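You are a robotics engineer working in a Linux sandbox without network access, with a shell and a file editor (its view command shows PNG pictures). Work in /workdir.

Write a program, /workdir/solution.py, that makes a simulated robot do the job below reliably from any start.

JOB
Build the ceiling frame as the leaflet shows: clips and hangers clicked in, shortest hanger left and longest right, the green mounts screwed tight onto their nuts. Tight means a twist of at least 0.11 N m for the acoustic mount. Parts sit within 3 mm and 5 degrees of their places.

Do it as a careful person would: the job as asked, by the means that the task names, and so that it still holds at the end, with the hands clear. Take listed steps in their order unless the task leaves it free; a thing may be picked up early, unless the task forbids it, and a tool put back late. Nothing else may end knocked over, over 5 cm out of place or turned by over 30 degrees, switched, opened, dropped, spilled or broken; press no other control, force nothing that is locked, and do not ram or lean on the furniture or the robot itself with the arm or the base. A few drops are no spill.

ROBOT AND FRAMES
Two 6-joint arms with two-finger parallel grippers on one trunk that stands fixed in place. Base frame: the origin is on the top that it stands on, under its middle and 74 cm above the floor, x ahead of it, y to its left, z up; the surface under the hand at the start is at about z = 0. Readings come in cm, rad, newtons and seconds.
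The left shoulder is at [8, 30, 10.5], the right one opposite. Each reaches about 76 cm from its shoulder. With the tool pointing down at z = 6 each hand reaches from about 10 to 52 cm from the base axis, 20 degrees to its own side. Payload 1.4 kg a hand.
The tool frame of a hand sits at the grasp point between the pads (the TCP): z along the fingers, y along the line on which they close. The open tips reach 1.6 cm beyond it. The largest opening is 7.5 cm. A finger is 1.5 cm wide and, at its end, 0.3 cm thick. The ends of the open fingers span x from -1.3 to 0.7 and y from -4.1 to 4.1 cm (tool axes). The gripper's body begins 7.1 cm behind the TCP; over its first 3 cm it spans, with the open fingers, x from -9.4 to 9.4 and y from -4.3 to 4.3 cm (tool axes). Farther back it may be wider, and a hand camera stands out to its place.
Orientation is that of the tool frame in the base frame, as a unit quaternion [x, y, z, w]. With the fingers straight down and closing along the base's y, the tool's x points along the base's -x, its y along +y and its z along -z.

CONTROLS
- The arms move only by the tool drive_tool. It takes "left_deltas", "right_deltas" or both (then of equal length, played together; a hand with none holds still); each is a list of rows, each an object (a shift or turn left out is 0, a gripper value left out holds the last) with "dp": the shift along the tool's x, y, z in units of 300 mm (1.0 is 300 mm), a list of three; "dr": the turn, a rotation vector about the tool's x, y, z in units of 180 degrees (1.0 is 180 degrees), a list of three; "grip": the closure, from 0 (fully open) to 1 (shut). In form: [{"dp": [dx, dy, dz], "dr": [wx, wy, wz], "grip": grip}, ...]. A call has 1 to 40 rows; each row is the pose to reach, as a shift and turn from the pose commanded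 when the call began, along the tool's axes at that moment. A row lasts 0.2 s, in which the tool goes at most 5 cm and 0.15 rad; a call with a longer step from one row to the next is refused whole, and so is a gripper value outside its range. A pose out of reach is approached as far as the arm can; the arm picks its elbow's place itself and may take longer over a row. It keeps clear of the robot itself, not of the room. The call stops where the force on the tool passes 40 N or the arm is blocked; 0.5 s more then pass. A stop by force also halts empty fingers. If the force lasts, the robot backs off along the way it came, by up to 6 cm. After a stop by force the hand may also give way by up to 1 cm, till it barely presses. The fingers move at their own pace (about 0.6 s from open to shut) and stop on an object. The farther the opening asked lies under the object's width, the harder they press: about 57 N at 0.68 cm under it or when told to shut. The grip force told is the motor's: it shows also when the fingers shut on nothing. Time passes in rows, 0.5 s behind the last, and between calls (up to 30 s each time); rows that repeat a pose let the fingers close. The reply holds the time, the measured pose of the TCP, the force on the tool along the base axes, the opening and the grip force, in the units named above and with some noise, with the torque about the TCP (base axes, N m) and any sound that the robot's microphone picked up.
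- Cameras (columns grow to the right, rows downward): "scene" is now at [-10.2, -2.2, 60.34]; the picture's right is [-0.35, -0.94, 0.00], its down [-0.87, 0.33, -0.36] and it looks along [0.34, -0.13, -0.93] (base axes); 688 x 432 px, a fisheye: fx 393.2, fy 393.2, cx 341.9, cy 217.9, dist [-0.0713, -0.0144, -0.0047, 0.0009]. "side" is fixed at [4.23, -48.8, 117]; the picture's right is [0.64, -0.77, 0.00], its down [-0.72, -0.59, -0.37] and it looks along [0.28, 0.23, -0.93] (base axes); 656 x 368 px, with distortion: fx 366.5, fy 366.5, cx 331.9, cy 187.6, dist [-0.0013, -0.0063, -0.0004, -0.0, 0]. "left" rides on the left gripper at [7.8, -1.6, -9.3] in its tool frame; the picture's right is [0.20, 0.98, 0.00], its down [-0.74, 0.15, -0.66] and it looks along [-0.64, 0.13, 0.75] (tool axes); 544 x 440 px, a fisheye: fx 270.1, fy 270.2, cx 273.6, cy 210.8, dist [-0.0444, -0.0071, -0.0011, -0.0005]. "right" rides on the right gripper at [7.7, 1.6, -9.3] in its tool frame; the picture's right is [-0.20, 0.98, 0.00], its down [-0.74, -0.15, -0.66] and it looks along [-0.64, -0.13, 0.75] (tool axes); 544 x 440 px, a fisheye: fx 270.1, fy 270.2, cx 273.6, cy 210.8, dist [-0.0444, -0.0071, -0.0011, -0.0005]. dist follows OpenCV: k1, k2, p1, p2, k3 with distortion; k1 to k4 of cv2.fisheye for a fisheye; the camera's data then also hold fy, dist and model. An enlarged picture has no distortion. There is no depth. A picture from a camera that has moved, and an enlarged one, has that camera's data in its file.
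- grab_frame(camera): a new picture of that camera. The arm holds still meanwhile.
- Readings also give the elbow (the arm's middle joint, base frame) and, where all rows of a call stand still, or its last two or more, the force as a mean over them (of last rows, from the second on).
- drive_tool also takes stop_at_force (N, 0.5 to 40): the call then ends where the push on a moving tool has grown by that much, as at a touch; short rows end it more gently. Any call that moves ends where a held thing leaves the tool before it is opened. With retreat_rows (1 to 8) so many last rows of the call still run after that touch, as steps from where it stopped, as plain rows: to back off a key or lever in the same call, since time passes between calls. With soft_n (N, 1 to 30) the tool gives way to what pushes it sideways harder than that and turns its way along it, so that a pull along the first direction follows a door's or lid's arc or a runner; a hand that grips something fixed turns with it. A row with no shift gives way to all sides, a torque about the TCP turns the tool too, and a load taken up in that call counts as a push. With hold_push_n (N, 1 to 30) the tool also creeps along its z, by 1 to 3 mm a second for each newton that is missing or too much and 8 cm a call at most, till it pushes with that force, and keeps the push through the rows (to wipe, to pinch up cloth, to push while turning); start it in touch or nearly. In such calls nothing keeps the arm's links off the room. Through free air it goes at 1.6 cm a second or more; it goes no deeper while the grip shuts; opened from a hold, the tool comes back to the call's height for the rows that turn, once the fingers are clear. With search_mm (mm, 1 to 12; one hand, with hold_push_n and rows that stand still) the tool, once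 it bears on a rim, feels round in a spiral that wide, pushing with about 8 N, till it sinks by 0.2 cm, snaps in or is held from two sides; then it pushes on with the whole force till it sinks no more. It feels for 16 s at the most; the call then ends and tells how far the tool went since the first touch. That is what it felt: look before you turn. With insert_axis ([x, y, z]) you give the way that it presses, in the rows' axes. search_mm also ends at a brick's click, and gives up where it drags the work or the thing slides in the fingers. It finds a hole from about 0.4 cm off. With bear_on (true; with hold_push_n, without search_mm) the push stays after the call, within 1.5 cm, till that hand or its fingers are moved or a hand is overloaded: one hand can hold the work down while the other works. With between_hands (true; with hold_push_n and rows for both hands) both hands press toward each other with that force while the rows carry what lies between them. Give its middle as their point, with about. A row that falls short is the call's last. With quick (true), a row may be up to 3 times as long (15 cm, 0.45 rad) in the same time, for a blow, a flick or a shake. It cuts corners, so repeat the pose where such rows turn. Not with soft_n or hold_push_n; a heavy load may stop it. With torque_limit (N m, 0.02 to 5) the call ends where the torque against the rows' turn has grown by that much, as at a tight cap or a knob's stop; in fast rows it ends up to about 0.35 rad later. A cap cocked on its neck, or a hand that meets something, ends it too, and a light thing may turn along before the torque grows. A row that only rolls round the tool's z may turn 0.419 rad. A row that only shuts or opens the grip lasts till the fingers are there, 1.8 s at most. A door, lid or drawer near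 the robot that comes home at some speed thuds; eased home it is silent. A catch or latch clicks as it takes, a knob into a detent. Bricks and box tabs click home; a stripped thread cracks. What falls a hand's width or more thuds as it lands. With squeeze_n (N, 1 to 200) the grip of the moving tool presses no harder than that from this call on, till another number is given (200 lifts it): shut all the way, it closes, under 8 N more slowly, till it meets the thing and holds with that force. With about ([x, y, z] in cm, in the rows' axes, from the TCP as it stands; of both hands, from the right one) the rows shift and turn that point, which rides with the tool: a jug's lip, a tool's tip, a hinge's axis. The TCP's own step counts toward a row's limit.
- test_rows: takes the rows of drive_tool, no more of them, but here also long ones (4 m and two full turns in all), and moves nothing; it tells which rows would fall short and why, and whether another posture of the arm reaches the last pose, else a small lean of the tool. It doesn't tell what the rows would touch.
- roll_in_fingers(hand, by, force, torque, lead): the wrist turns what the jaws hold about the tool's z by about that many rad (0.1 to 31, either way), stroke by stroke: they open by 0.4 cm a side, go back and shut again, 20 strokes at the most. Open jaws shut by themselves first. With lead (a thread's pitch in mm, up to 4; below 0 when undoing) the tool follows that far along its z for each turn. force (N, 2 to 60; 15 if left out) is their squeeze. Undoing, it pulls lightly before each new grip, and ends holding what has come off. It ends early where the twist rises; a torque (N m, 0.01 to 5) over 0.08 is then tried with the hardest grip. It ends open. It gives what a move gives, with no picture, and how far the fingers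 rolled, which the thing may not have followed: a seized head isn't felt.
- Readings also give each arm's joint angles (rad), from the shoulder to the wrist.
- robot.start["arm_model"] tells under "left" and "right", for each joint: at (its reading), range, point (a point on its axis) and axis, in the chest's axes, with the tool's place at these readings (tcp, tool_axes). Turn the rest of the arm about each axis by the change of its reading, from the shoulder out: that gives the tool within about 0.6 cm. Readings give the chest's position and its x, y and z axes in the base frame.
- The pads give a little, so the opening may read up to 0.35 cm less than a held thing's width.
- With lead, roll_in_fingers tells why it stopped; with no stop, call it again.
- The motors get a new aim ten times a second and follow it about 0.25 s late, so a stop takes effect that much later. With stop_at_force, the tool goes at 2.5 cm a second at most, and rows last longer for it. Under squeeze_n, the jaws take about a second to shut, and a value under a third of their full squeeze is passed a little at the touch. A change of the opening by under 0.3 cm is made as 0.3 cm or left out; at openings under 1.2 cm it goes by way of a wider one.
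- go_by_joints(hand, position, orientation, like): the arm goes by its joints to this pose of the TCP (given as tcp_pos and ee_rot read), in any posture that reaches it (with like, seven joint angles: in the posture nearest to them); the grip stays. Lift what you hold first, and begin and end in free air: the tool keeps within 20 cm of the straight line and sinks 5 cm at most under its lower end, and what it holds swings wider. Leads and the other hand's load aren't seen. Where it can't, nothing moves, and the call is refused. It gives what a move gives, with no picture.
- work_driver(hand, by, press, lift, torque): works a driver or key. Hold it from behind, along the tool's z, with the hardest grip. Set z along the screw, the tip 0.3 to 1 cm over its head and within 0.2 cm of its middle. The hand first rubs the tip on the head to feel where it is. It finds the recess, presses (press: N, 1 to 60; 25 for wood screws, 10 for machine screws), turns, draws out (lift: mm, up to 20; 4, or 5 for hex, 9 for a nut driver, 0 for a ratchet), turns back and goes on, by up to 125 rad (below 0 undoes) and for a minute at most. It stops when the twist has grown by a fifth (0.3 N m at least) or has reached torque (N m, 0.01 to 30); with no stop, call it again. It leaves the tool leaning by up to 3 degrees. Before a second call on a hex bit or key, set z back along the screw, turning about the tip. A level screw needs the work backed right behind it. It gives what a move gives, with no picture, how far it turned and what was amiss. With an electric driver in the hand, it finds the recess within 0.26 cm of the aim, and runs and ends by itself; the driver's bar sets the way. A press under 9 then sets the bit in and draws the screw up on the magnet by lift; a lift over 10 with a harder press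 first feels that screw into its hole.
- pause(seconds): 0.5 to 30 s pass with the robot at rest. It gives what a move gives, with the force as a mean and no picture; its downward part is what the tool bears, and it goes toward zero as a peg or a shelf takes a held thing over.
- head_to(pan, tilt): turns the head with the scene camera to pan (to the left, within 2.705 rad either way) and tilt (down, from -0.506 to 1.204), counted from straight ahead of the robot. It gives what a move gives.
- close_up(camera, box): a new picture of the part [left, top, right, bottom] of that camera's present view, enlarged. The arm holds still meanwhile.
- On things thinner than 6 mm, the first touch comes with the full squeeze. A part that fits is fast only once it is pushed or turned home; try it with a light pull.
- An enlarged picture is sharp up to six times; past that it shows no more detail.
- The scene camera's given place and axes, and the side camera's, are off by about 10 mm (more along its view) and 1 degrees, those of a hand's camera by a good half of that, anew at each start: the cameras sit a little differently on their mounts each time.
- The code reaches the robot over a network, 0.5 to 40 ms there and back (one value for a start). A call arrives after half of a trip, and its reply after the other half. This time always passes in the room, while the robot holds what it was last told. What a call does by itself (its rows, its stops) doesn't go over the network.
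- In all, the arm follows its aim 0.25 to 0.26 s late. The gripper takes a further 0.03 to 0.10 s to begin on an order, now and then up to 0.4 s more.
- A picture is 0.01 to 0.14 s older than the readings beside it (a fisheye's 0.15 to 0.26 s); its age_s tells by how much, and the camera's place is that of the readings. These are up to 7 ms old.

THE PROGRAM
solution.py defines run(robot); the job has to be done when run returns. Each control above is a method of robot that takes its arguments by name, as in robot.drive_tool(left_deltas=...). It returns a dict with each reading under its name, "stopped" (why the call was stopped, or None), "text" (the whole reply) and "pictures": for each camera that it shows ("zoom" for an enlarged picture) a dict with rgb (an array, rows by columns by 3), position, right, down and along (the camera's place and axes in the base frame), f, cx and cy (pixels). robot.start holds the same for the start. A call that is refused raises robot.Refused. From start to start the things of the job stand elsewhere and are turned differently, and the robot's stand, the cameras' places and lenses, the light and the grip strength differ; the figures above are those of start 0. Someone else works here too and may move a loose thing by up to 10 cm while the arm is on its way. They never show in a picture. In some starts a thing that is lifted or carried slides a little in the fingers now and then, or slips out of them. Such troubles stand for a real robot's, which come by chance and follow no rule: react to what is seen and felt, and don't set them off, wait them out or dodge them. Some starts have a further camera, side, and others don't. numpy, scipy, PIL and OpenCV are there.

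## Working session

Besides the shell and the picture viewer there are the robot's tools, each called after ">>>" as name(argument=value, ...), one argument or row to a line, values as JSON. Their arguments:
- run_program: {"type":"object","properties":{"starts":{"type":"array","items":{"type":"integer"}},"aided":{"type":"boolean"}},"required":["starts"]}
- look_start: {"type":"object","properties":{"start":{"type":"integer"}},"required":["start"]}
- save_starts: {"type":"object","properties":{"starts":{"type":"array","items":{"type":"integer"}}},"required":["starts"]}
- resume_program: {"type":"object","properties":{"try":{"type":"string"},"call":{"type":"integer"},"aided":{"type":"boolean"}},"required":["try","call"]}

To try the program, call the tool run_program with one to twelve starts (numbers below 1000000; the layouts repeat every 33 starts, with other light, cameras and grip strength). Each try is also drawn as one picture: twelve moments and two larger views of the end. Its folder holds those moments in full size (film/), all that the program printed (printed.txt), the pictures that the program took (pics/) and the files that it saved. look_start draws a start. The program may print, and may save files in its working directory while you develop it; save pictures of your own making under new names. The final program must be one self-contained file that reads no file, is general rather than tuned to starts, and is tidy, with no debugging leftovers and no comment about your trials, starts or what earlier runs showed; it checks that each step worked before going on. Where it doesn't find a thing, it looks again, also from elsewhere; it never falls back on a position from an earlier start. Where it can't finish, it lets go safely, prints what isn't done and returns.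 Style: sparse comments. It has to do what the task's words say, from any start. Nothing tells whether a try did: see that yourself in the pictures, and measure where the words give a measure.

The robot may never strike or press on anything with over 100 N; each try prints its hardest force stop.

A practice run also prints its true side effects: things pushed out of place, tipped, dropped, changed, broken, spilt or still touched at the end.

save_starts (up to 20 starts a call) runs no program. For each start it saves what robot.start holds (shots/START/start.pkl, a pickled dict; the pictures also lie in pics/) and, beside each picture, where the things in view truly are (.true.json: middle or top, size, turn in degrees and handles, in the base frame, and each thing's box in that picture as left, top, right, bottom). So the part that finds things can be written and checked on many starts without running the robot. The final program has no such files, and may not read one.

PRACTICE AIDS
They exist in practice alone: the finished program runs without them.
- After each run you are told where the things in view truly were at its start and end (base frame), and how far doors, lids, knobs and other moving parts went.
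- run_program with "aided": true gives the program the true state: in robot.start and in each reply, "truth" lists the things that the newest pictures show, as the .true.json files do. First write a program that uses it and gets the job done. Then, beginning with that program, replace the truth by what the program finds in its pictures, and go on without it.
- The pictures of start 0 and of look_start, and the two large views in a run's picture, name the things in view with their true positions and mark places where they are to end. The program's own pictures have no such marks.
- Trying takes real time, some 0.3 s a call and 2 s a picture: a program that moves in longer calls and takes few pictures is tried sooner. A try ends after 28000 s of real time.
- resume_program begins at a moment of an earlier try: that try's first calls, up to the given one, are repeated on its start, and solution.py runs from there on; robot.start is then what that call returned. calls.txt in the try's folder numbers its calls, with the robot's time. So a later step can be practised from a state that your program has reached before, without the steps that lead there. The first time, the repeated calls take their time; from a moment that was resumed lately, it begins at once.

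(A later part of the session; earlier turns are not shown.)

```bash
cd /workdir && cat src/70_job.py
```

```text
# ---------------------------------------------------------------- finding things and getting about

class Worker:
    def __init__(self, robot):
        self.link = Link(robot)
        self.head = Head(self.link)
        self.arms = [Arm(self.link, name) for name in ('left', 'right')]
        self.table = Table()
        self.random = np.random.default_rng(0)
        self.watched = self.aim_of_head = self.before = None

    def other(self, arm):
        return self.arms[self.arms[0] is arm]

    def withdraw(self, arm):
        """Backs the hand off: upward or, with empty fingers, along them if that is clearer."""
        ways = [(4, 0), (3, 0.5), (2, 0.5)] + ([] if arm.held else [(3, 1.5), (2, 3), (0.3, 4)])
        tools = np.array([[shift(z=up * t) @ arm.tool() @ shift(z=-back * t) for t in (0.2, 0.5, 1)]
                          for up, back in ways])
        q = arm.solve(tools)
        room = clearance(arm, q, self.table.obstacles(), arm.read('grip_width'), arm.held).sum(1)
        spare = np.minimum(room_in_joints(q), (q[..., 2] - 0.35) / 4).min(1)
        arm.go(tools[(room + 50 * np.minimum(spare, 0)).argmax(), -1], step=1.0)

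    def travel(self, arm, goal, opening=None):
        obstacles = self.table.obstacles(arm=self.other(arm))
        widest = max(arm.read('grip_width'), opening or 0)
        if clearance(arm, arm.q(), obstacles, widest, arm.held) < 0.4:
            self.withdraw(arm)
        for _ in range(3):
            path = route(arm, goal, obstacles, widest, self.random)
            if path is None:
                self.withdraw(arm)
            elif stopped := arm.follow(path, opening=opening)['stopped']:
                raise Trouble(f'the {arm.name} arm was stopped: {stopped}')
            elif gap(arm.read_tool(), chain(arm.base, goal)[-1])[0] < 2.0:
                return
        raise Trouble(f'the {arm.name} arm does not get through')

    def tucked(self, arm):
        """Folded up over the table, in line with the head's sight where parts may lie beyond."""
        outward = self.table.jig is not None and arm.side * self.table.jig[1, 3] > -12
        return np.array([(1.0 if outward else 0.3) * arm.side, -0.3, 1.8, 1.3, 0, 0])

    def park(self, arm):
        if np.abs(arm.q() - self.tucked(arm)).max() > 0.1:
            self.travel(arm, self.tucked(arm))

    def park_both(self):
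        for arm in self.arms:
            self.park(arm)

    def arm_bodies(self):
        return [(arm.silhouette(), np.eye(4)) for arm in self.arms]

    def find_jig(self):
        table = self.table
        for arm in self.arms:
            arm.follow([arm.q(), self.tucked(arm)])
        for y in (0, 25, -25, 45, -45):
            look = self.head.look_at(36, y, 200)
            scan = Scan(look.view, look.camera, (10, 65, y - 55, y + 55))
            for _, spot in scan.best(JIG, np.arange(-30, 31, 2) * DEG, 2):
                fit = look.find(JIG, spot, spread((1.5, 1.5, 0.02), (0.05, 0.05, 2)), self.arm_bodies(), 3)
                if fit.score > 0.45 and fit.count > 400:
                    table.jig = flat(*fit.world[:2, 3], heading(fit.world))
                    look.learn(fit, table.jig, FIXED)
                    look = self.head.look_at(table.jig[0, 3] + 25, table.jig[1, 3], 200)
                    self.learn_from_jig(look, self.arm_bodies())
                    behind = table.jig @ shift(17.2) @ turn('y', 32 * DEG)
                    table.leaflet = look.find(LEAFLET, behind, spread((0.5, 2, 0.5), 1.5), self.arm_bodies(), 4).world
                    return
        raise Trouble('the jig is not to be seen')

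    def learn_from_jig(self, look, bodies=(), searches=1):
        fit = look.find(self.table.frame, self.table.jig, FIXED, bodies, searches)
        good = fit.score > 0.36 and fit.count > 150 and fit.surprise < 8
        if good:
            look.learn(fit, self.table.jig, FIXED)
        return fit if good else None

    def viewpoints(self, arm, aim, near, far, swing=15, along=(0, 0, -1)):
        """Joint angles from which the hand camera sees aim past the fingers; those that look along first."""
        yaw, out, aside, roll = self.random.uniform((-swing, -50, -30, -115), (swing, 15, 30, 115), (1500, 4)).T * DEG
        bearing = np.arctan2(*(aim - arm.base[:3, 3])[1::-1])
        tools = turn('z', bearing + yaw) @ turn('y', out) @ turn('x', aside) @ turn('z', roll) @ DOWN
        cameras = tools @ arm.mount @ turn('x', 10 * DEG)
        tools[:, :3, 3] = aim - cameras[:, :3, 2] * self.random.uniform(near, far, (1500, 1)) - cameras[:, :3, 3]
        q = arm.solve(tools)
        good = (room_in_joints(q) > 0.12) & (q[:, 2] > 0.4) & (tools[:, 2, 3] > 8) & (cameras[:, 2, 2] < -0.5)
        q = q[good][np.argsort(-cameras[good, :3, 2] @ along)]
        return q[clearance(arm, q, self.table.obstacles(arm=self.other(arm)), 7.5) > 4] if len(q) else q

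    def view(self, aim, near, far, along=(0, 0, -1)):
        """Takes a hand to where its camera looks at aim; returns the arm, or None if neither gets there."""
        nearer_first = sorted(self.arms, key=lambda arm: -arm.side * aim[1])
        for (swing, farther), arm in itertools.product(((15, 0), (150, 6)), nearer_first):
            self.park(self.other(arm))
            q = self.viewpoints(arm, aim, near, far + farther, swing, along)[:20]
            if len(q):
                self.calibrate(arm)
                way = np.abs(q - arm.q()).sum(1)
                self.travel(arm, q[(way + 9 * (way < 0.7)).argmin()], 7.5)
                return arm

    def calibrate(self, arm):
        """Finds the hand camera's place from the fingers, and the arm's errors from views of the jig."""
        if arm.ready:
            return
        near = np.clip(apply(inv(self.table.jig), [arm.base[:3, 3]]), (0, -7, 2), (0, 7, 2))
        q = self.viewpoints(arm, apply(self.table.jig, near)[0], 24, 40)
        apart = np.abs(q - np.median(q, 0)).sum(1)
        apart, views, eyes = apart.max() - apart + 9, 0, []
        for _ in range(10):
            goal = q[apart.argmax()]
            apart = np.minimum(apart, np.abs(q - goal).sum(1))
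            self.travel(arm, goal, 6.0)
            if eyes is not None:
                eyes = None if arm.find_fingers(eyes) else eyes
            look = arm.look(apply(self.table.jig, JIG.starts))
            views += self.learn_from_jig(look, searches=4 if views < 3 else 2) is not None
            if views >= 5 and eyes is None:
                arm.ready = True
                return
        raise Trouble(f'the {arm.name} hand camera does not find its bearings')

    def missing(self):
        """The kinds of which fewer parts are known than the frame needs."""
        needed = [kind for step in STEPS for kind, _ in step]
        known = [part.kind for part in self.table.loose + self.table.fitted]
        return [kind for kind in dict.fromkeys(needed)
                if sum(k in kind.family for k in known) < sum(k in kind.family for k in needed)]

    def search(self, candidates, closer, arms=()):
        """Adds the missing parts among the candidates that a closer picture bears out."""
        table = self.table
        for first in candidates[:24]:
            if first.kind in self.missing() and not any(overlap(first, known) for known in table.loose):
                rivals = [part for part in candidates if part.kind in first.kind.family
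                          and np.linalg.norm(part.middle() - first.middle()) < 2.5][:4]
                look = closer(first.middle() + (first.corners() - first.middle()) * 1.3)
                fits = [(fit.score, part) for part in rivals
                        if (fit := recognise(look, part, [*arms, *table.bodies()], 0.3, 0.04))]
                for part in best_first(fits)[:1]:
                    if not any(overlap(part, known) for known in table.loose):
                        table.loose.append(part)

    def confirm(self):
        """Looks with the hand cameras at the parts that are vaguely known, and forgets what is not there."""
        table = self.table
        while vague := [part for part in table.loose if part.vague]:
            first = max(vague, key=lambda part: part.middle()[1])
            far = 24 if first.kind in CHANNELS else 18
            for _ in range(2):
                arm = self.view(first.middle(), far, far + 10)
                for part in vague if arm else ():
                    if part.vague and (part is first or arm.has_in_view(part)):
                        fit = recognise(arm.look(part.corners(), 50), part, table.bodies(but=part), 0.6)
                        part.vague = not (fit and table.has_room_for(part))
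                if not first.vague:
                    break
            else:
                table.loose.remove(first)

    def watch(self, part):
        """Takes a picture of the way that a part is to go, against which it shows up should it fall."""
        if part is not self.watched:
            self.park_both()
            self.watched, self.aim_of_head = part, (part.middle()[:2] + self.table.jig[:2, 3]) / 2
            self.before = self.head.look_at(*self.aim_of_head, 200)

    def examine(self, part, spot):
        """Looks at a spot from three sides; returns how well it shows the part, any way up, and in which pose."""
        size = part.kind.shape.radius
        corners = spot + (0.7 * size + 3) * np.array(list(itertools.product(SIDES, SIDES, (0.5, -0.5))))
        self.park_both()
        self.head.look_at(*spot[:2])
        looks = [self.head.zoom(corners)]
        looks[0].riders = looks[0].cover(self.arm_bodies())
        for side in SIDES:
            if arm := self.view(spot, 20 + size, 30 + size, (0.1, 0.35 * side, -0.93)):
                looks.append(arm.look(corners, 70))
        for look in looks:
            if fit := self.learn_from_jig(look):
                look.camera, look.cov = self.table.jig @ inv(fit.pose), spread(0.06, 0.1)
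        return find_fallen(looks[::-1], part.kind, spot, self.table.bodies(), self.random)

    def search_spots(self, part, spots, least):
        """Takes a missing part to be at that of the spots which shows it best."""
        best = least, None
        for spot in spots:
            if best[0] < 0.35:
                score, pose = self.examine(part, spot)
                if score > best[0] and self.table.has_room_for(Part(part.kind, None, pose)):
                    best = score, pose
        if best[1] is not None:
            part.settle(best[1])
            part.lost = part.vague = False
            self.table.loose.append(part)

    def search_by_clutter(self, hunt):
        self.search_spots(hunt.part, hunt.strays(self.table), 0.25)

    def search_by_change(self, hunt):
        part, spots = hunt.part, []
        if part is self.watched:
            self.park_both()
            after = self.head.look_at(*self.aim_of_head, 200)
            spots = changed_spots(self.before, after, self.table, part, self.arm_bodies())
        self.search_spots(part, [*spots[:1], part.middle(), *spots[1:3]], 0.25)

    def search_by_hand(self, hunt):
        table = self.table
        aim, on_jig = hunt.next_aim()
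        if on_jig:
            self.search_spots(hunt.part, [aim], 0.3)
        elif arm := self.view(aim, 24, 36):
            look = arm.look([aim], 150)
            hunt.rule_out(look, table.bodies(), 42, 0.15)
            self.search(spot_parts(look, table, self.missing(), table.bodies(), hunt.part is not None, aim),
                        lambda points: arm.look(points, 50))
            self.confirm()

    def search_by_head(self, hunt):
        table, (x, y) = self.table, self.table.jig[:2, 3]
        tiles = [(x - 8, y)] + [(u, y + v) for v in (22, 48, -22, -48) for u in (18, 50)]
        if hunt.part:
            near = hunt.part.middle()[:2]
            tiles = [near] + sorted(tiles, key=lambda tile: np.linalg.norm(tile - near))
        self.park_both()
        for tile in tiles:
            if self.missing():
                look, arms = self.head.look_at(*tile), self.arm_bodies()
                if len(self.head.calibration.poses) < 6:
                    self.learn_from_jig(look, arms)
                hunt.rule_out(look, arms + table.bodies(), 100, 0.3)
                self.search(spot_parts(look, table, self.missing(), arms + table.bodies(), hunt.part is not None),
                            self.head.zoom, arms)
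        self.confirm()

    def survey(self, lost=None):
        """Looks over the table for all missing parts, or for a lost one from its last place outward."""
        hunt, by_hand = Hunt(self.table, lost), [self.search_by_hand, self.search_by_clutter]
        searches = [self.search_by_head, *by_hand[:1] * 29]
        if lost:
            searches = [self.search_by_change, *by_hand * 3, self.search_by_head, *by_hand[::-1] * 5] * 3
        for search in searches:
            if lost.kind in self.missing() if lost else self.missing():
                attempt(search, hunt)
```

```bash
cd /workdir && cat src/50_table.py
```

```text
# ---------------------------------------------------------------- what is where

FIXED = spread(0.02, 0.05)


class Part:
    """A part; its rest is one of its kind's, or None where it does not lie flat on the table."""

    def __init__(self, kind, rest, pose):
        self.kind, self.rest, self.pose = kind, rest, pose
        self.in_hand = self.grasp = self.width = self.place = None
        self.vague = True
        self.lost = self.fast = False
        self.turned = 0
        self.tried = []

    def held(self):
        return self.in_hand is not None

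    def balls_in_hand(self):
        return np.c_[apply(self.in_hand, self.kind.balls[:, :3]), self.kind.balls[:, 3]]

    def fallen(self):
        return not any(self.rest is rest for rest in self.kind.rests)

    def rests(self):
        return self.kind.all_rests if self.fallen() else self.kind.rests

    def doubt(self, far, degrees):
        if self.rest is None:
            return spread(far, degrees)
        along = 2.5 if self.vague and self.kind in CHANNELS else far
        return moved(spread((along, far, 0.06), (0.6, 0.8, degrees)), inv(self.rest))

    def lay(self, pose):
        self.pose = pose
        if self.rest is not None:
            T = pose @ self.kind.alike @ inv(self.rest)
            T = T[np.argmax(T[:, 2, 2] - 0.02 * (np.arange(len(T)) > 0))]
            self.pose = flat(*T[:2, 3], heading(T)) @ self.rest

    def settle(self, pose):
        """Takes on any pose, and with it the rest that it is in, if it is in one."""
        self.rest, self.pose = None, pose
        middle = self.middle()
        for rest in self.kind.all_rests:
            upward = ((pose @ self.kind.alike)[:, 2, :3] @ rest[2, :3]).max()
            height = apply(rest, [self.kind.shape.middle])[0, 2]
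            if upward > np.cos(min(0.18, 0.6 / self.kind.shape.radius)) and middle[2] < height + 0.7:
                self.rest = rest
        self.lay(pose)

    def middle(self):
        return apply(self.pose, [self.kind.shape.middle])[0]

    def corners(self, pose=None):
        grid = np.linspace(self.kind.shape.low, self.kind.shape.high, 5)
        return apply(self.pose if pose is None else pose, list(itertools.product(*grid.T)))


class Obstacles:
    def __init__(self, boxes):
        """boxes: (pose, low corner, high corner, growth) each."""
        self.back = inv(np.array([T @ shift(*(np.add(low, high) / 2)) for T, low, high, _ in boxes]))
        self.half = np.array([np.subtract(high, low) / 2 + grow for _, low, high, grow in boxes])

    def distance(self, points):
        """From each point to the nearest box, up to 12 cm."""
        least = np.full(points.shape[:-1], 12.0)
        cloud = points.reshape(-1, 3)
        centre, size = (cloud.min(0) + cloud.max(0)) / 2, np.linalg.norm(np.ptp(cloud, axis=0)) / 2
        for back, half in zip(self.back, self.half):
            if np.linalg.norm(np.maximum(np.abs(apply(back, [centre])) - half, 0)) < size + 12:
                beyond = np.maximum(np.abs(apply(back, points)) - half, 0)
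                least = np.minimum(least, np.sqrt((beyond ** 2).sum(-1)))
        return least


class Table:
    def __init__(self):
        self.jig = self.leaflet = None
        self.loose, self.fitted = [], []
        self.frame = JIG

    def fit_in(self, part, place):
        self.loose.remove(part)
        self.fitted.append(part)
        part.place, part.pose, part.fast = place, self.jig @ place, part.kind is not MOUNT
        self.reshape()

    def take_out(self, part):
        self.fitted.remove(part)
        self.loose.append(part)
        part.tried.append(part.place)
        part.place, part.rest, part.turned = None, None, 0
        self.reshape()

    def reshape(self):
        self.frame = Shape(JIG.solids + [S for part in self.fitted for S in part.kind.shape.placed(part.place)])

    def undone(self):
        """The kinds and places, in the leaflet's order, of the parts that are not fast yet."""
        return [(kind, place) for step in STEPS for kind, place in step
                if not any(part.place is place and part.fast for part in self.fitted)]

    def places_for(self, part):
        """The free places of a part. A mount takes the thread of one rod only and tries them longest first."""
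        places = [place for kind, place in self.undone() if kind is part.kind]
        if part.kind is MOUNT:
            return [min(places, key=lambda place: (sum(place is other for other in part.tried), -place[2, 3]))]
        return places

    def bodies(self, but=None):
        """What may hide a loose part."""
        return [(self.frame, self.jig), (LEAFLET, self.leaflet), (PEDESTALS, np.eye(4))] + [
            (part.kind.shape, part.pose) for part in self.loose if part is not but and not part.held()]

    def obstacles(self, but=(), arm=None):
        boxes = [(self.jig, S.min((0, 1)), S.max((0, 1)), 0) for S in JIG.solids if np.ptp(S[..., 2]) > 1]
        boxes += [(self.leaflet, LEAFLET.low, LEAFLET.high, 0.5), (self.leaflet, (0, -17, 0), (16, 17, 30), 0), *STAND]
        for part in self.loose + self.fitted:
            if part not in but and not part.held():
                grow = 0 if part in self.fitted else 0.5 if part.vague else 0.2
                boxes += [(part.pose, low, high, grow) for low, high in part.kind.boxes]
        if arm:
            boxes += [(shift(*p), (0, 0, 0), (0, 0, 0), r) for p, r in zip(*arm.balls(arm.q(), 7.5)) if r > 1]
            boxes.append((arm.frames(arm.q())[1], (0, 0, 0), LINKS[1][:3, 3], 4.5))
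        return Obstacles(boxes)

    def has_room_for(self, part):
        """Whether a part that seems to be there is neither a picture on the leaflet nor one that is known."""
        x, y, _ = apply(inv(self.leaflet), [part.middle()])[0]
        twins = [other for other in self.loose + self.fitted if other.kind is part.kind and other is not part]
        alone = all(np.linalg.norm(twin.middle() - part.middle()) > 1.5 for twin in twins)
        return alone and (x < -0.8 or abs(y) > 21.5)

    def on_top(self, points, margin=0.0):
        """Whether points lie over the table, and off the jig and the leaflet."""
        x, y, _ = np.moveaxis(apply(inv(self.jig), points), -1, 0)
        return ((np.asarray(points)[..., 0] > margin - 5) & (x < 36 - margin) & (np.abs(y) < 62.5 - margin)
                & ((np.abs(y) > np.where(x > 17.5, 21, 17)) | (x < -13.5) | (np.abs(x - 15.5) < 2)))


class Hunt:
    """How likely a missing part is to lie at each point of a grid over the table and the jig."""

    def __init__(self, table, part):
        self.part = part
        cells = np.array(list(itertools.product(np.arange(-39, 36, 3.0), np.arange(-60, 61, 3.0), [1])))
        self.on_jig = (np.abs(cells[:, :2]) < (15.5, 18.5)).all(1)
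        self.cells = apply(table.jig, cells) + np.outer(self.on_jig, (0, 0, 3))
        free = table.on_top(self.cells) & (table.obstacles().distance(self.cells) > 1)
        self.chance = np.where(self.on_jig, 0.3 * (part is not None), free)
        if part:
            self.chance /= 1 + (np.linalg.norm((self.cells - part.middle())[:, :2], axis=1) / 12) ** 3
        apart = np.linalg.norm(self.cells[:, None] - self.cells, axis=2)
        self.clutter = np.where(table.on_top(self.cells, 7) & ~self.on_jig, np.nan, 0)
        self.nearness = np.exp(-(apart / 9) ** 2) * (self.on_jig[:, None] == self.on_jig)

    def next_aim(self):
        best = (self.nearness @ self.chance).argmax()
        self.chance *= 1 - 0.5 * self.nearness[best]
        return self.cells[best], self.on_jig[best]

    def rule_out(self, look, bodies, reach, factor):
        seen = np.all([look.sees(self.cells + corner, bodies) for corner in rectangle(-2, 2, -2, 2, 0)], 0)
        seen &= np.linalg.norm(self.cells - look.camera[:3, 3], axis=1) < reach
        self.chance[seen & ~self.on_jig] *= factor
        view = look.view
        edges = np.clip(view.steepness() - 0.15, 0, 0.3) * view.beside(look.cover(bodies), 13)
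        u, v = view.pixels(apply(inv(look.camera), self.cells[seen])).astype(int).T
        self.clutter[seen] = np.fmin(self.clutter[seen], cv2.GaussianBlur(edges, (0, 0), 22)[v, u])

    def strays(self, table):
        """The spot, if any, at which all pictures so far show something that is not known; each is given once."""
        clutter = np.nan_to_num(self.clutter) * (table.obstacles().distance(self.cells) > 2.5)
        best = clutter.argmax()
        if clutter[best] < 0.008:
            return []
        self.clutter[self.nearness[best] > 0.7] = 0
        return [self.cells[best]]


def recognise(look, part, bodies, far, leniency=0.0):
    """Fits the part and those like it, and makes it the one whose telltale edges show best."""
    guesses = [(part.kind, part.rest, part.pose)]
    for kind in part.kind.family:
        if kind is not part.kind:
            rest, pose = None, part.pose
            if part.rest is not None:
                rest = kind.all_rests[[r is part.rest for r in part.kind.all_rests].index(True)]
                pose = part.pose @ inv(part.rest) @ rest
                pose[:2, 3] = part.pose[:2, 3]
            guesses += [(kind, rest, pose @ shift(x)) for x in ((3.5, -3.5) if kind in CHANNELS else (0,))]
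    fits = [look.find(kind.shape, pose, part.doubt(far, 7 * far), bodies, 2) for kind, _, pose in guesses]
    least = part.kind.least - leniency
    good = [min(fit.score, fit.plain) > least for fit in fits]
    best = np.argmax([fit.proof + 3 * (fit is fits[0]) for fit in fits] + 999 * np.array(good))
    fit = fits[best]
    if good[best] and fit.count > 80 and fit.proof > 2:
        part.kind, part.rest, _ = guesses[best]
        part.lay(fit.world)
        return fit


def score_of(entry):
    return entry[0]


def best_first(found):
    return [part for score, part in sorted(found, key=score_of, reverse=True) if score > 0.28]


def spot_parts(look, table, kinds, bodies, every_way, around=None):
    """Likely parts on the table in a picture."""
    size = look.view.rgb.shape[0]
    seen = look.view.on_plane(look.camera, np.array(list(itertools.product((0, size), (0, size)))), 0)
    if around is not None:
        seen = around[:2] + np.array([[-28], [28]])
    low = np.maximum(seen.min(0), (-8, table.jig[1, 3] - 66))
    high = np.minimum(seen.max(0), table.jig[:2, 3] + (40, 66))
    if (high - low).min() < 20:
        return []
    look.view.blank(look.cover(bodies))
    scan = Scan(look.view, look.camera, (low[0], high[0], low[1], high[1]))
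    found = []
    for kind in kinds:
        for rest in kind.all_rests if every_way or kind in HANGERS else kind.rests:
            shape = Shape(kind.shape.placed(rest))
            upright = rest[2, 2] ** 2 > 0.9
            yaws = np.arange(0, 2 * np.pi / (len(kind.alike) if upright else 1), 0.4 / shape.radius)
            spots = [spot for _, spot in scan.best(shape, yaws, 30) if table.on_top(spot[:3, 3])]
            for spot in spots[:8 if kind is CLIP else 5]:
                part = Part(kind, rest, spot @ rest)
                if look.sees(apply(part.pose, kind.shape.starts), bodies).mean() > 0.6:
                    fit = look.find(kind.shape, part.pose, part.doubt(0.3, 30 / shape.radius), bodies, kind in CHANNELS)
                    part.lay(fit.world)
                    found.append((min(fit.score, fit.plain + 0.05), part))
    return best_first(found)


def changed_spots(before, after, table, part, cover):
    """Points, the likeliest first, at which the table has changed between two pictures by the head."""
    view = after.view
    change = view.novelty(before.view) * view.beside(after.cover(cover))
    size = part.kind.shape.radius * view.f / 140
    change = cv2.GaussianBlur(change.astype('f4'), (0, 0), size)
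    v, u = np.nonzero((change >= cv2.dilate(change, np.ones((2 * int(size) + 9,) * 2))) & (change > 0.002))
    low, high = (np.c_[view.on_plane(after.camera, np.c_[u, v], z), np.full(len(u), z)] for z in (1.5, 4))
    on_jig = (np.abs(apply(inv(table.jig), high)[:, :2]) < (14.5, 18)).all(1)
    spots = np.where(on_jig[:, None], high, low)
    chance = change[v, u] / (1 + (np.linalg.norm((spots - part.middle())[:, :2], axis=1) / 30) ** 2)
    return [spots[i] for i in np.argsort(-chance) if on_jig[i] or table.on_top(low[i])]


def grid(*ranges):
    return np.array(list(itertools.product(*(np.arange(low, high + 0.01, 0.4) for low, high in ranges))))


def sunk(shape, pose, bodies):
    """How deep a shape would reach into the table or into bodies."""
    points = apply(pose, np.linspace(shape.starts, shape.ends, 4, endpoint=False).reshape(-1, 3))
    depths = [-other.distance(apply(inv(place), points)).min() for other, place in bodies]
    return max(-0.4 - points[:, 2].min(), *depths)


def support(looks, shape, pose, bodies):
    """Fits a shape in several pictures; returns the share of its edges that they bear out, and its pose."""
    for _ in range(2):
        doubt, fits = spread(0.3, 15 / shape.radius), []
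        for look in looks:
            fits.append(look.find(shape, pose, doubt, bodies, 0))
            pose, doubt = fits[-1].world, look.doubt_after(fits[-1], doubt)
    shown, whole = (np.concatenate([fit.score * look.view.hits(shape, fit.pose, look.cover(cover))
                                    for look, fit in zip(looks, fits)]) for cover in (bodies, ()))
    return shown.sum() / (max(len(shown), 0.8 * len(whole)) + 40) - max(sunk(shape, pose, bodies) - 0.4, 0), pose


def find_fallen(looks, kind, around, bodies, random):
    """How well several pictures, the closest first, bear out a part that lies any way up near a point; its pose."""
    for look in looks:
        look.view.blank(look.riders)
        look.view.drop_grain()
        for shape, pose in bodies:
            look.view.disregard(shape, inv(look.camera) @ pose)
    shape, seeds, climbed = kind.detailed, [], []
    slider = Slider(looks, shape, around)
    wide, close = grid((-4, 4), (-4, 4), (0.8 - around[2], 3.2)), grid(*[(-0.8, 0.8)] * 3)
    green = np.mean([look.greenness(around + wide, bodies) for look in looks], 0) * (kind is MOUNT)
    wide = wide[green >= 0.4 * green.max()]
    for rest in kind.all_rests * int(250 * shape.radius / len(kind.all_rests)):
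        pose = turn('z', random.uniform(0, 2 * np.pi)) @ rest @ kind.jolt(random, random.uniform(0, 3.5))
        seeds.append(slider.best(shift(*around - apply(pose, [shape.middle])[0]) @ pose, wide, False))
    for _, pose in sorted(seeds, key=score_of, reverse=True)[:40]:
        best = slider.best(pose, close, True)
        for far in np.geomspace(0.6, 0.15, 20):
            best = max(best, slider.best(best[1] @ kind.jolt(random, far), close, True), key=score_of)
        climbed.append((best[0] * (1 - max(sunk(shape, best[1], bodies) - 0.6, 0)), best[1]))
    poses = [pose for _, pose in sorted(climbed, key=score_of, reverse=True)[:12]]
    score, pose = max((support(looks, shape, pose, bodies) for pose in poses), key=score_of)
    return score * (0.75 + min(2.5 * green.max(), 0.75) if kind is MOUNT else 1), pose


def overlap(a, b):
    def within(a, b):
        points = apply(inv(b.pose) @ a.pose, a.kind.balls[:, :3])[:, None]
        return (np.maximum(b.kind.boxes[:, 0] - points, points - b.kind.boxes[:, 1]).max(-1) < 0.3).any()

    return within(a, b) or within(b, a)
```

```bash
cd /workdir && cat dev/lg.sh; cat dev/debug.py; dev/lg.sh 051_start210 2100 2330 2>/dev/null | head -70
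```

```text
#!/bin/bash
# lg.sh run from to [grep -v pattern] [width]
awk -v a=$2 -v b=$3 '$1>=a && $1<=b' /workdir/runs/$1/log.txt | grep -v "${4:- fit [lrs]}" | sed 's/ M \[[^]]*\]//; s/[a-z]* hand out of reach, approached as far as the arm can/OOR/; s/  */ /g' | cut -c1-${5:-170}
# ---- development hooks (never part of the final program)
import pickle, sys, time, traceback
np.set_printoptions(precision=2, suppress=True, linewidth=200)
LOG = open('log.txt', 'w'); FITS = []; META = {}; STATE = {'n': 0, 'clock': 0, 'truth': None}
_print = print
def log(*a):
    _print('%4d %6.1f' % (STATE['n'], STATE['clock']), *a, file=LOG); LOG.flush()
def deg(x): return np.r_[x[:3], x[3:] / DEG]
def name_of(shape):
    for k in [LONG, SHORT, CLIP, MOUNT] + HANGERS:
        if k.shape is shape: return k.name
    return 'leaflet' if shape is LEAFLET else 'frame' if len(shape.solids) > 30 else 'other%d' % len(shape.solids)
_call = Link.__call__
def call(self, name, **k):
    STATE['n'] += 1
    r = _call(self, name, **k); STATE['clock'] = r.get('clock', STATE['clock'])
    if 'truth' in r: STATE['truth'] = r['truth']
    if name not in ('close_up', 'head_to', 'pause'):
        h = k.get('hand') or ('left' if 'left_deltas' in k else 'right'); opts = {a: b for a, b in k.items() if 'deltas' not in a}
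        extra = [l for l in r['text'].split('\n') if l.strip() and not l.startswith(('clock', 'left_', 'right_', 'chest', 'head', 'truth')) and 'joints allow' not in l and not (l.startswith('stops so far') and len(l) < 20)]
        log(' .', name[:5], h[0], len(k.get(h + '_deltas', ())), opts or '', np.array(r[h + '_tcp_pos']), 'F', np.array(r[h + '_wrist_force']), 'M', np.array(r[h + '_wrist_torque']), 'w', r[h + '_grip_width'], r[h + '_finger_force'], ' | '.join(extra)[:400])
    return r
Link.__call__ = call
_picture = Link.picture
def picture(self, camera, *a, **k):
    v = _picture(self, camera, *a, **k); v.n = STATE['n']; v.cam = camera
    cv2.imwrite('p%d.jpg' % v.n, v.rgb[..., ::-1], [1, 97]); META[v.n] = (v.f, v.centre, v.given); return v
Link.picture = picture
_locate = View.locate
def locate(self, shape, prior, cov, cover=(), searches=2):
    f = _locate(self, shape, prior, cov, cover, searches); who = sys._getframe(2).f_code.co_name
    if who != 'spot_parts':
        log(' fit', self.cam, 'pic', self.n, name_of(shape), 's %.2f %.2f n %d p %.0f sur %.1f' % (f.score, f.plain, f.count, f.proof, f.surprise), deg(untwist(inv(prior) @ f.pose)))
        FITS.append((self.n, name_of(shape), f.score, self.outline(shape, f.pose, cover, 3)[1].astype('f2'), prior, cov, f.pose, f.information, [(c[0].solids if len(c[0].solids) < 30 else len(c[0].solids), c[1], c[2]) for c in cover] if self.cam != 'scene' else None))
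    return f
View.locate = locate
def traced(cls, *names):
    for n in names:
        def wrap(fn, n=n):
            def g(self, *a, **k):
                log('>', n, *[getattr(x, 'name', None) or getattr(getattr(x, 'kind', None), 'name', '') for x in a])
                try: return fn(self, *a, **k)
                except Trouble as e: log('! trouble in', n, e); raise
            return g
        if hasattr(cls, n): setattr(cls, n, wrap(getattr(cls, n)))
traced(Worker, 'find_jig', 'survey', 'search_by_hand', 'search_by_head')
def dump(w=None):
    pickle.dump(FITS, open('fits.pkl', 'wb')); pickle.dump(META, open('meta.pkl', 'wb'))

traced(Builder, 'pick', 'put_down', 'fit', 'screw_down')
def describe(hop):
    if hop is None: return 'none'
    T = hop.pose @ hop.grasp.pose; P = hop.part.pose @ hop.grasp.pose
    return '%s %s %s lean %.0f to %s lean %.0f w %.1f%s %s cost %.1f' % (hop.part.kind.name, hop.arm.name, hop.part.middle().round(1), np.arccos(-P[2, 2].clip(-1, 1)) / DEG, T[:3, 3].round(1), np.arccos(-T[2, 2].clip(-1, 1)) / DEG, hop.grasp.width, ' rough' * hop.grasp.rough, 'PLACE' if hop.place is not None else 'spot', hop.cost)
def print(*a, **k):
    log('PRINT', *a); _print('%d:' % STATE['n'], *a, **k)
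_advance = Builder.advance
def advance(self):
    self.link('pause', seconds=0.5); checkpoint(self); _advance(self)
Builder.advance = advance
_survey = Worker.survey
def survey(self, *a):
    _survey(self, *a); log('KNOWN', ' '.join('%s(%.0f,%.0f)' % (p.kind.name[0] + p.kind.name.split()[-1][:2], *p.middle()[:2]) for p in self.table.loose), 'missing', [k.name for k in self.missing()])
Worker.survey = survey
_run = run
def run(robot):
    t0 = time.time()
    try: _run(robot)
    except Exception: _print('\n'.join(l[:160] for l in traceback.format_exc(limit=-4).split('\n') if '~~' not in l and '^^' not in l))
    finally: dump(); _print('real %.0f s, cpu %.0f s' % (time.time() - t0, time.process_time()))
KINDS = [LONG, SHORT, CLIP, MOUNT] + HANGERS
def shared(w):
    return [w.link, JIG] + KINDS + [r for k in KINDS for r in k.rests] + [p for s in STEPS for _, p in s] + [w.head.calibration.model] + w.arms + [Part, Table, Shape, Hop, Grasp, JIG.telltale] + [r for k in KINDS for r in k.all_rests[len(k.rests):]]
def checkpoint(w, **more):
    S = shared(w)
    class P(pickle.Pickler):
        def persistent_id(self, o): return next((i for i, x in enumerate(S) if x is o), None)
    cal = lambda c: {k: v for k, v in c.__dict__.items() if k != 'model'}
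    with open('cp_%d.pkl' % STATE['n'], 'wb') as f:
        P(f).dump(dict(table=w.table, head=cal(w.head.calibration), arms=[({k: v for k, v in a.__dict__.items() if k != 'calibration'}, cal(a.calibration)) for a in w.arms], more=more, lenses={k: {**v, 'rgb': v['rgb'].shape} for k, v in w.link.start['pictures'].items()}))
def restore(robot, folder, n):
    class R:
        start = pickle.load(open('/workdir/shots/0/start.pkl', 'rb')); Refused = robot.Refused
    w = Builder(R); S = shared(w)
    class U(pickle.Unpickler):
        def persistent_load(self, i): return S[i]
    d = U(open('/workdir/runs/%s/cp_%d.pkl' % (folder, n), 'rb')).load()
    w.table = d['table']; w.table.reshape(); w.head.calibration.__dict__.update(d['head'])
    for a, (own, cal) in zip(w.arms, d['arms']): a.__dict__.update(own); a.calibration.__dict__.update(cal)
    w.link.robot = robot; w.link.start = {'pictures': {k: {**v, 'rgb': np.zeros(v['rgb']) if isinstance(v['rgb'], tuple) else v['rgb']} for k, v in d['lenses'].items()}}; STATE['n'] = n
    w.link.readings = robot.start
    return w, d['more']
def truth_of(name):
    return [(t['centre'], t.get('yaw'), t.get('tilt')) for t in STATE['truth'] or [] if name in t['name']]
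def pack(look):
    v = look.view
    return dict(rgb=v.rgb, f=v.f, centre=v.centre, given=v.given, camera=look.camera, cov=look.cov, riders=[(r[0].solids, r[1], r[2]) for r in look.riders])
_find_fallen = find_fallen
def find_fallen(looks, kind, around, bodies, random):
    w = sys._getframe(1).f_locals['self']; checkpoint(w); View.locate = _locate
    try: score, pose = _find_fallen(looks, kind, around, bodies, random)
    finally: View.locate = locate
    back = inv(w.table.jig); mid = apply(pose, [kind.shape.middle])[0]
    truth = [(apply(back, [t['centre']])[0].round(0).tolist(), t['tilt']) for t in STATE['truth'] or [] if kind.name.split()[-1] in t['name'] and np.linalg.norm(t['centre'] - around) < 12]
    log('EXAM', kind.name, 'around', apply(back, [around])[0].round(0), 'score %.2f' % score, 'at', apply(back, [mid])[0].round(1), 'tilt %.0f' % (np.arccos(pose[2, 2].clip(-1, 1)) / DEG), truth)
    pickle.dump(dict(kind=kind.name, around=around, score=score, pose=pose, looks=[pack(l) for l in looks], before=[], after=[]), open('drop_%d.pkl' % STATE['n'], 'wb'))
    return score, pose
traced(Worker, 'search_by_change')

def logged(owner, name, tag, text):
    fn = owner[name] if isinstance(owner, dict) else getattr(owner, name)
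    def g(*a, **k):
        try: r = fn(*a, **k)
        except Trouble:
            if name == 'screw_down': log(tag, text(None, *a))
            raise
        log(tag, text(r, *a)); return r
    owner.__setitem__(name, g) if isinstance(owner, dict) else setattr(owner, name, g)
logged(globals(), 'next_hop', 'HOP', lambda r, *a: describe(r))
logged(globals(), 'snatch', 'HOP', lambda r, *a: 'snatch ' + describe(r))
logged(globals(), 'spot_aside', 'HOP', lambda r, t, arm, rnd: 'aside %s tilt %.0f' % (r[0][:3, 3], np.arccos(r[0][2, 2].clip(-1, 1)) / DEG))
logged(globals(), 'changed_spots', 'CHANGES', lambda r, *a: [s.round(0).tolist() for s in r[:4]])
logged(Hunt, 'strays', 'STRAY', lambda r, *a: r)
logged(Builder, 'aim', 'AIM', lambda r, w, arm, place: '%s %s' % ((arm.tool() @ arm.held.in_hand - r @ arm.held.in_hand)[:3, 3], untwist(arm.tool() @ inv(r))[3:] / DEG))
logged(Builder, 'find_on_rod', 'MOUNT', lambda r, w, arm, part: '%s height %.2f place z %.1f' % (arm.name, r[1], part.place[2, 3]))
logged(Builder, 'screw_down', 'TURNED', lambda r, w, part: '%d %s' % (part.turned, part.fast))

def attempt(action, *arguments):
    try: action(*arguments)
    except Trouble as trouble: print('Setback:', trouble)
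    except (ValueError, IndexError, cv2.error): print('BUG', '\n'.join(l[:160] for l in traceback.format_exc(limit=-3).split('\n') if '~~' not in l and '^^' not in l))
2100 4108.2 . drive l 40 {'torque_limit': 0.15} [36.16 33.47 13.31] F [1.5 0. 1.8] w 3.67 12.7 
2101 4109.0 . drive l 1 {'torque_limit': 0.15} [36.16 33.46 13.3 ] F [ 1.4 -0.2 0.6] w 3.67 12.7 
2102 4110.1 . drive l 2 [36.13 33.47 13.24] F [ 1. -0.3 0.3] w 4.9 0.0 
2103 4118.7 . drive l 40 [36.42 33.68 13.26] F [1.3 0.7 1. ] w 4.9 0.0 
2104 4119.6 . drive l 2 [36.44 33.76 13.23] F [1.2 0.2 1. ] w 4.9 0.1 
2105 4121.3 . drive l 2 {'squeeze_n': 16} [36.11 33.55 13.2 ] F [ 0.6 0.4 -0.2] w 3.67 13.6 
2106 4133.9 . drive l 40 {'torque_limit': 0.15} [36.22 33.55 13.18] F [1.2 0.4 1.1] w 3.67 14.1 
2107 4134.6 . drive l 1 {'torque_limit': 0.15} [36.21 33.56 13.19] F [ 0.5 -1.6 -1. ] w 3.67 14.0 
2108 4135.7 . drive l 2 [36.27 33.61 13.18] F [0.9 0. 0.2] w 4.9 0.1 
2109 4144.4 . drive l 40 [36.27 33.66 13.37] F [-2.2 -0.3 -0.9] w 4.9 0.0 
2110 4145.3 . drive l 2 [36.28 33.72 13.45] F [2.9 1.1 1.8] w 4.9 0.1 
2111 4147.2 . drive l 2 {'squeeze_n': 16} [36.06 33.61 13.36] F [ 0.4 -0.2 1.1] w 3.67 15.0 
2112 4156.2 . drive l 40 {'torque_limit': 0.15} [36.17 33.54 13.36] F [-0.1 -1.5 2.7] w 3.67 14.6 
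2113 4156.9 . drive l 1 {'torque_limit': 0.15} [36.17 33.53 13.37] F [ 0.5 -1.6 2.7] w 3.67 14.9 
2114 4158.0 . drive l 2 [36.22 33.57 13.33] F [1. 0.1 0.3] w 4.86 0.0 
2115 4166.6 . drive l 40 [36.3 33.6 13.25] F [0.8 0.5 0.5] w 4.86 0.1 
2116 4167.5 . drive l 2 [36.23 33.54 13.2 ] F [-1.5 -0.7 -0.2] w 4.86 0.0 
2117 4169.2 . drive l 2 {'squeeze_n': 16} [36.13 33.48 13.2 ] F [1. 0. 1.] w 3.71 15.1 
2118 4178.6 . drive l 40 {'torque_limit': 0.15} [36.2 33.6 13.21] F [-2.1 -1.4 -2.1] w 3.71 15.7 
2119 4179.3 . drive l 1 {'torque_limit': 0.15} [36.2 33.61 13.22] F [-0.6 -0.4 -0.8] w 3.71 14.7 
2120 4180.5 . drive l 2 [36.2 33.59 13.22] F [-0.4 0.7 -0.8] w 4.9 0.1 
2121 4189.0 . drive l 40 [36.22 33.68 13.23] F [1.1 0.6 0.9] w 4.9 0.0 
2122 4189.9 . drive l 2 [36.15 33.63 13.22] F [0.4 1. 0.1] w 4.9 0.2 
2123 4191.9 . drive l 2 {'squeeze_n': 16} [36.06 33.53 13.19] F [-0.1 0.3 0.4] w 3.67 15.4 
2124 4201.8 . drive l 40 {'torque_limit': 0.15} [36.16 33.47 13.19] F [ 0.1 -0.1 -0.4] w 3.67 15.1 stopped in row 40 (left hand): the torque grew by the amount asked; the
2125 4202.9 . drive l 2 [36.16 33.5 13.19] F [-1.7 -0.2 -0.2] w 4.86 0.1 
2126 4211.5 . drive l 40 [36.19 33.57 13.2 ] F [2.8 0.3 1.4] w 4.86 0.0 
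2127 4212.4 . drive l 2 [36.22 33.71 13.19] F [1. 0.9 0.7] w 4.86 0.1 
2128 4213.7 . drive l 2 {'squeeze_n': 40} [36.01 33.64 13.14] F [-2.4 -0.1 0. ] w 3.67 35.9 
2129 4215.1 . drive l 4 [36.01 33.56 13.15] F [ 0.4 -0.2 0.2] w 3.67 36.1 
2130 4216.4 . drive l 4 [36.03 33.58 13.15] F [-0.2 -0.9 0.8] w 3.67 36.4 
2131 4217.7 . drive l 4 [36.01 33.6 13.15] F [ 0.9 -1.2 -0.4] w 3.67 36.3 
2132 4219.1 . drive l 4 [35.99 33.66 13.16] F [-1.4 -1.5 0.1] w 3.67 35.8 
2133 4220.4 . drive l 4 [36.01 33.64 13.15] F [ 0.6 -0.5 -0.2] w 3.67 36.7 
2134 4221.7 . drive l 4 [35.99 33.59 13.13] F [ 1.3 0.4 -0.2] w 3.67 36.3 
2135 4223.1 . drive l 4 [35.98 33.63 13.13] F [-1.2 -1.1 -0.1] w 3.67 36.5 
2136 4224.4 . drive l 4 [35.99 33.62 13.13] F [-0.7 -0.9 0. ] w 3.67 35.9 
2137 4225.7 . drive l 4 [35.99 33.66 13.14] F [-0.7 -1.9 -0.1] w 3.67 36.2 
2138 4226.9 . drive l 2 [35.74 33.56 13.14] F [-1.7 -0.2 -0.3] w 4.9 0.1 
2139 4227.8 . drive l 2 {'squeeze_n': 200} [35.87 33.58 13.23] F [-0.7 0. -0.8] w 5.58 0.1 
2140 4229.8 . drive l 7 [36.14 33.58 18. ] F [-1.3 0.3 -0.1] w 5.58 0.1 
2140 4229.8 TURNED 1453 True
2141 4230.8 HOP none
2141 4230.8 HOP snatch mount left [52.3 29.4 1.5] lean 41 to [51.8 29.3 3.3] lean 41 w 3.2 rough spot cost 1.2
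2142 4236.8 . drive l 10 [18.63 49.58 13.8 ] F [1.7 1.2 1.3] w 5.58 0.1 
2144 4238.0 > pick left mount 
2145 4247.4 . drive l 30 [48.47 30.97 6.49] F [ 0.9 -0.1 0.9] w 5.29 0.0 
2146 4247.4 ! trouble in pick the mount is gone
2146 4247.4 PRINT Setback: the mount is gone
2147 4248.7 > survey mount
2147 4248.7 > search_by_change 
2148 4258.4 . drive l 40 [13.89 42.13 65.94] F [ 0. -0.1 -3.3] w 5.29 0.1 OOR: row 30 (row 30: the arm can't take that pose from this posture; short by 0.7 cm and 0.017 r
2149 4260.7 . drive l 8 [25.97 51.02 50.98] F [-1.4 0.4 -3. ] w 5.29 0.1 
2150 4263.6 . drive l 12 [18.43 49.67 13.48] F [0.4 0.3 1.4] w 5.29 0.1 
2152 4264.7 CHANGES []
2156 4268.9 . drive l 11 [45.58 26.62 16.55] F [-2. 0.3 -1.4] w 7.49 0.1 
2158 4270.9 . drive l 7 [48.48 33.24 14.86] F [-3. -2. -2.] w 7.49 0.1 
2159 4270.9 EXAM mount around [16. 9. 1.] score 0.48 at [15.6 8.8 1.8] tilt 180 []
2159 4270.9 KNOWN mmo(52,29) missing []
2160 4279.5 HOP none
2160 4279.5 HOP snatch mount left [52.3 29.4 1.5] lean 40 to [52. 29.8 3.3] lean 40 w 3.2 rough spot cost 3.5
2160 4279.5 > pick left mount 
2161 4288.6 . drive l 24 [50.12 34.1 6.67] F [-0.3 -0.6 0.8] w 4.79 0.0 
2162 4288.6 ! trouble in pick the mount is gone
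2162 4288.6 PRINT Setback: the mount is gone
2163 4290.0 > survey mount
2163 4290.0 > search_by_change 
2164 4293.6 . drive l 15 [18.65 49.62 13.26] F [0.8 0.4 0.7] w 4.79 0.1 
2166 4294.7 CHANGES []
2170 4298.9 . drive l 11 [44.57 26.27 20.29] F [-2.1 -0.3 0.5] w 7.49 0.0 
```

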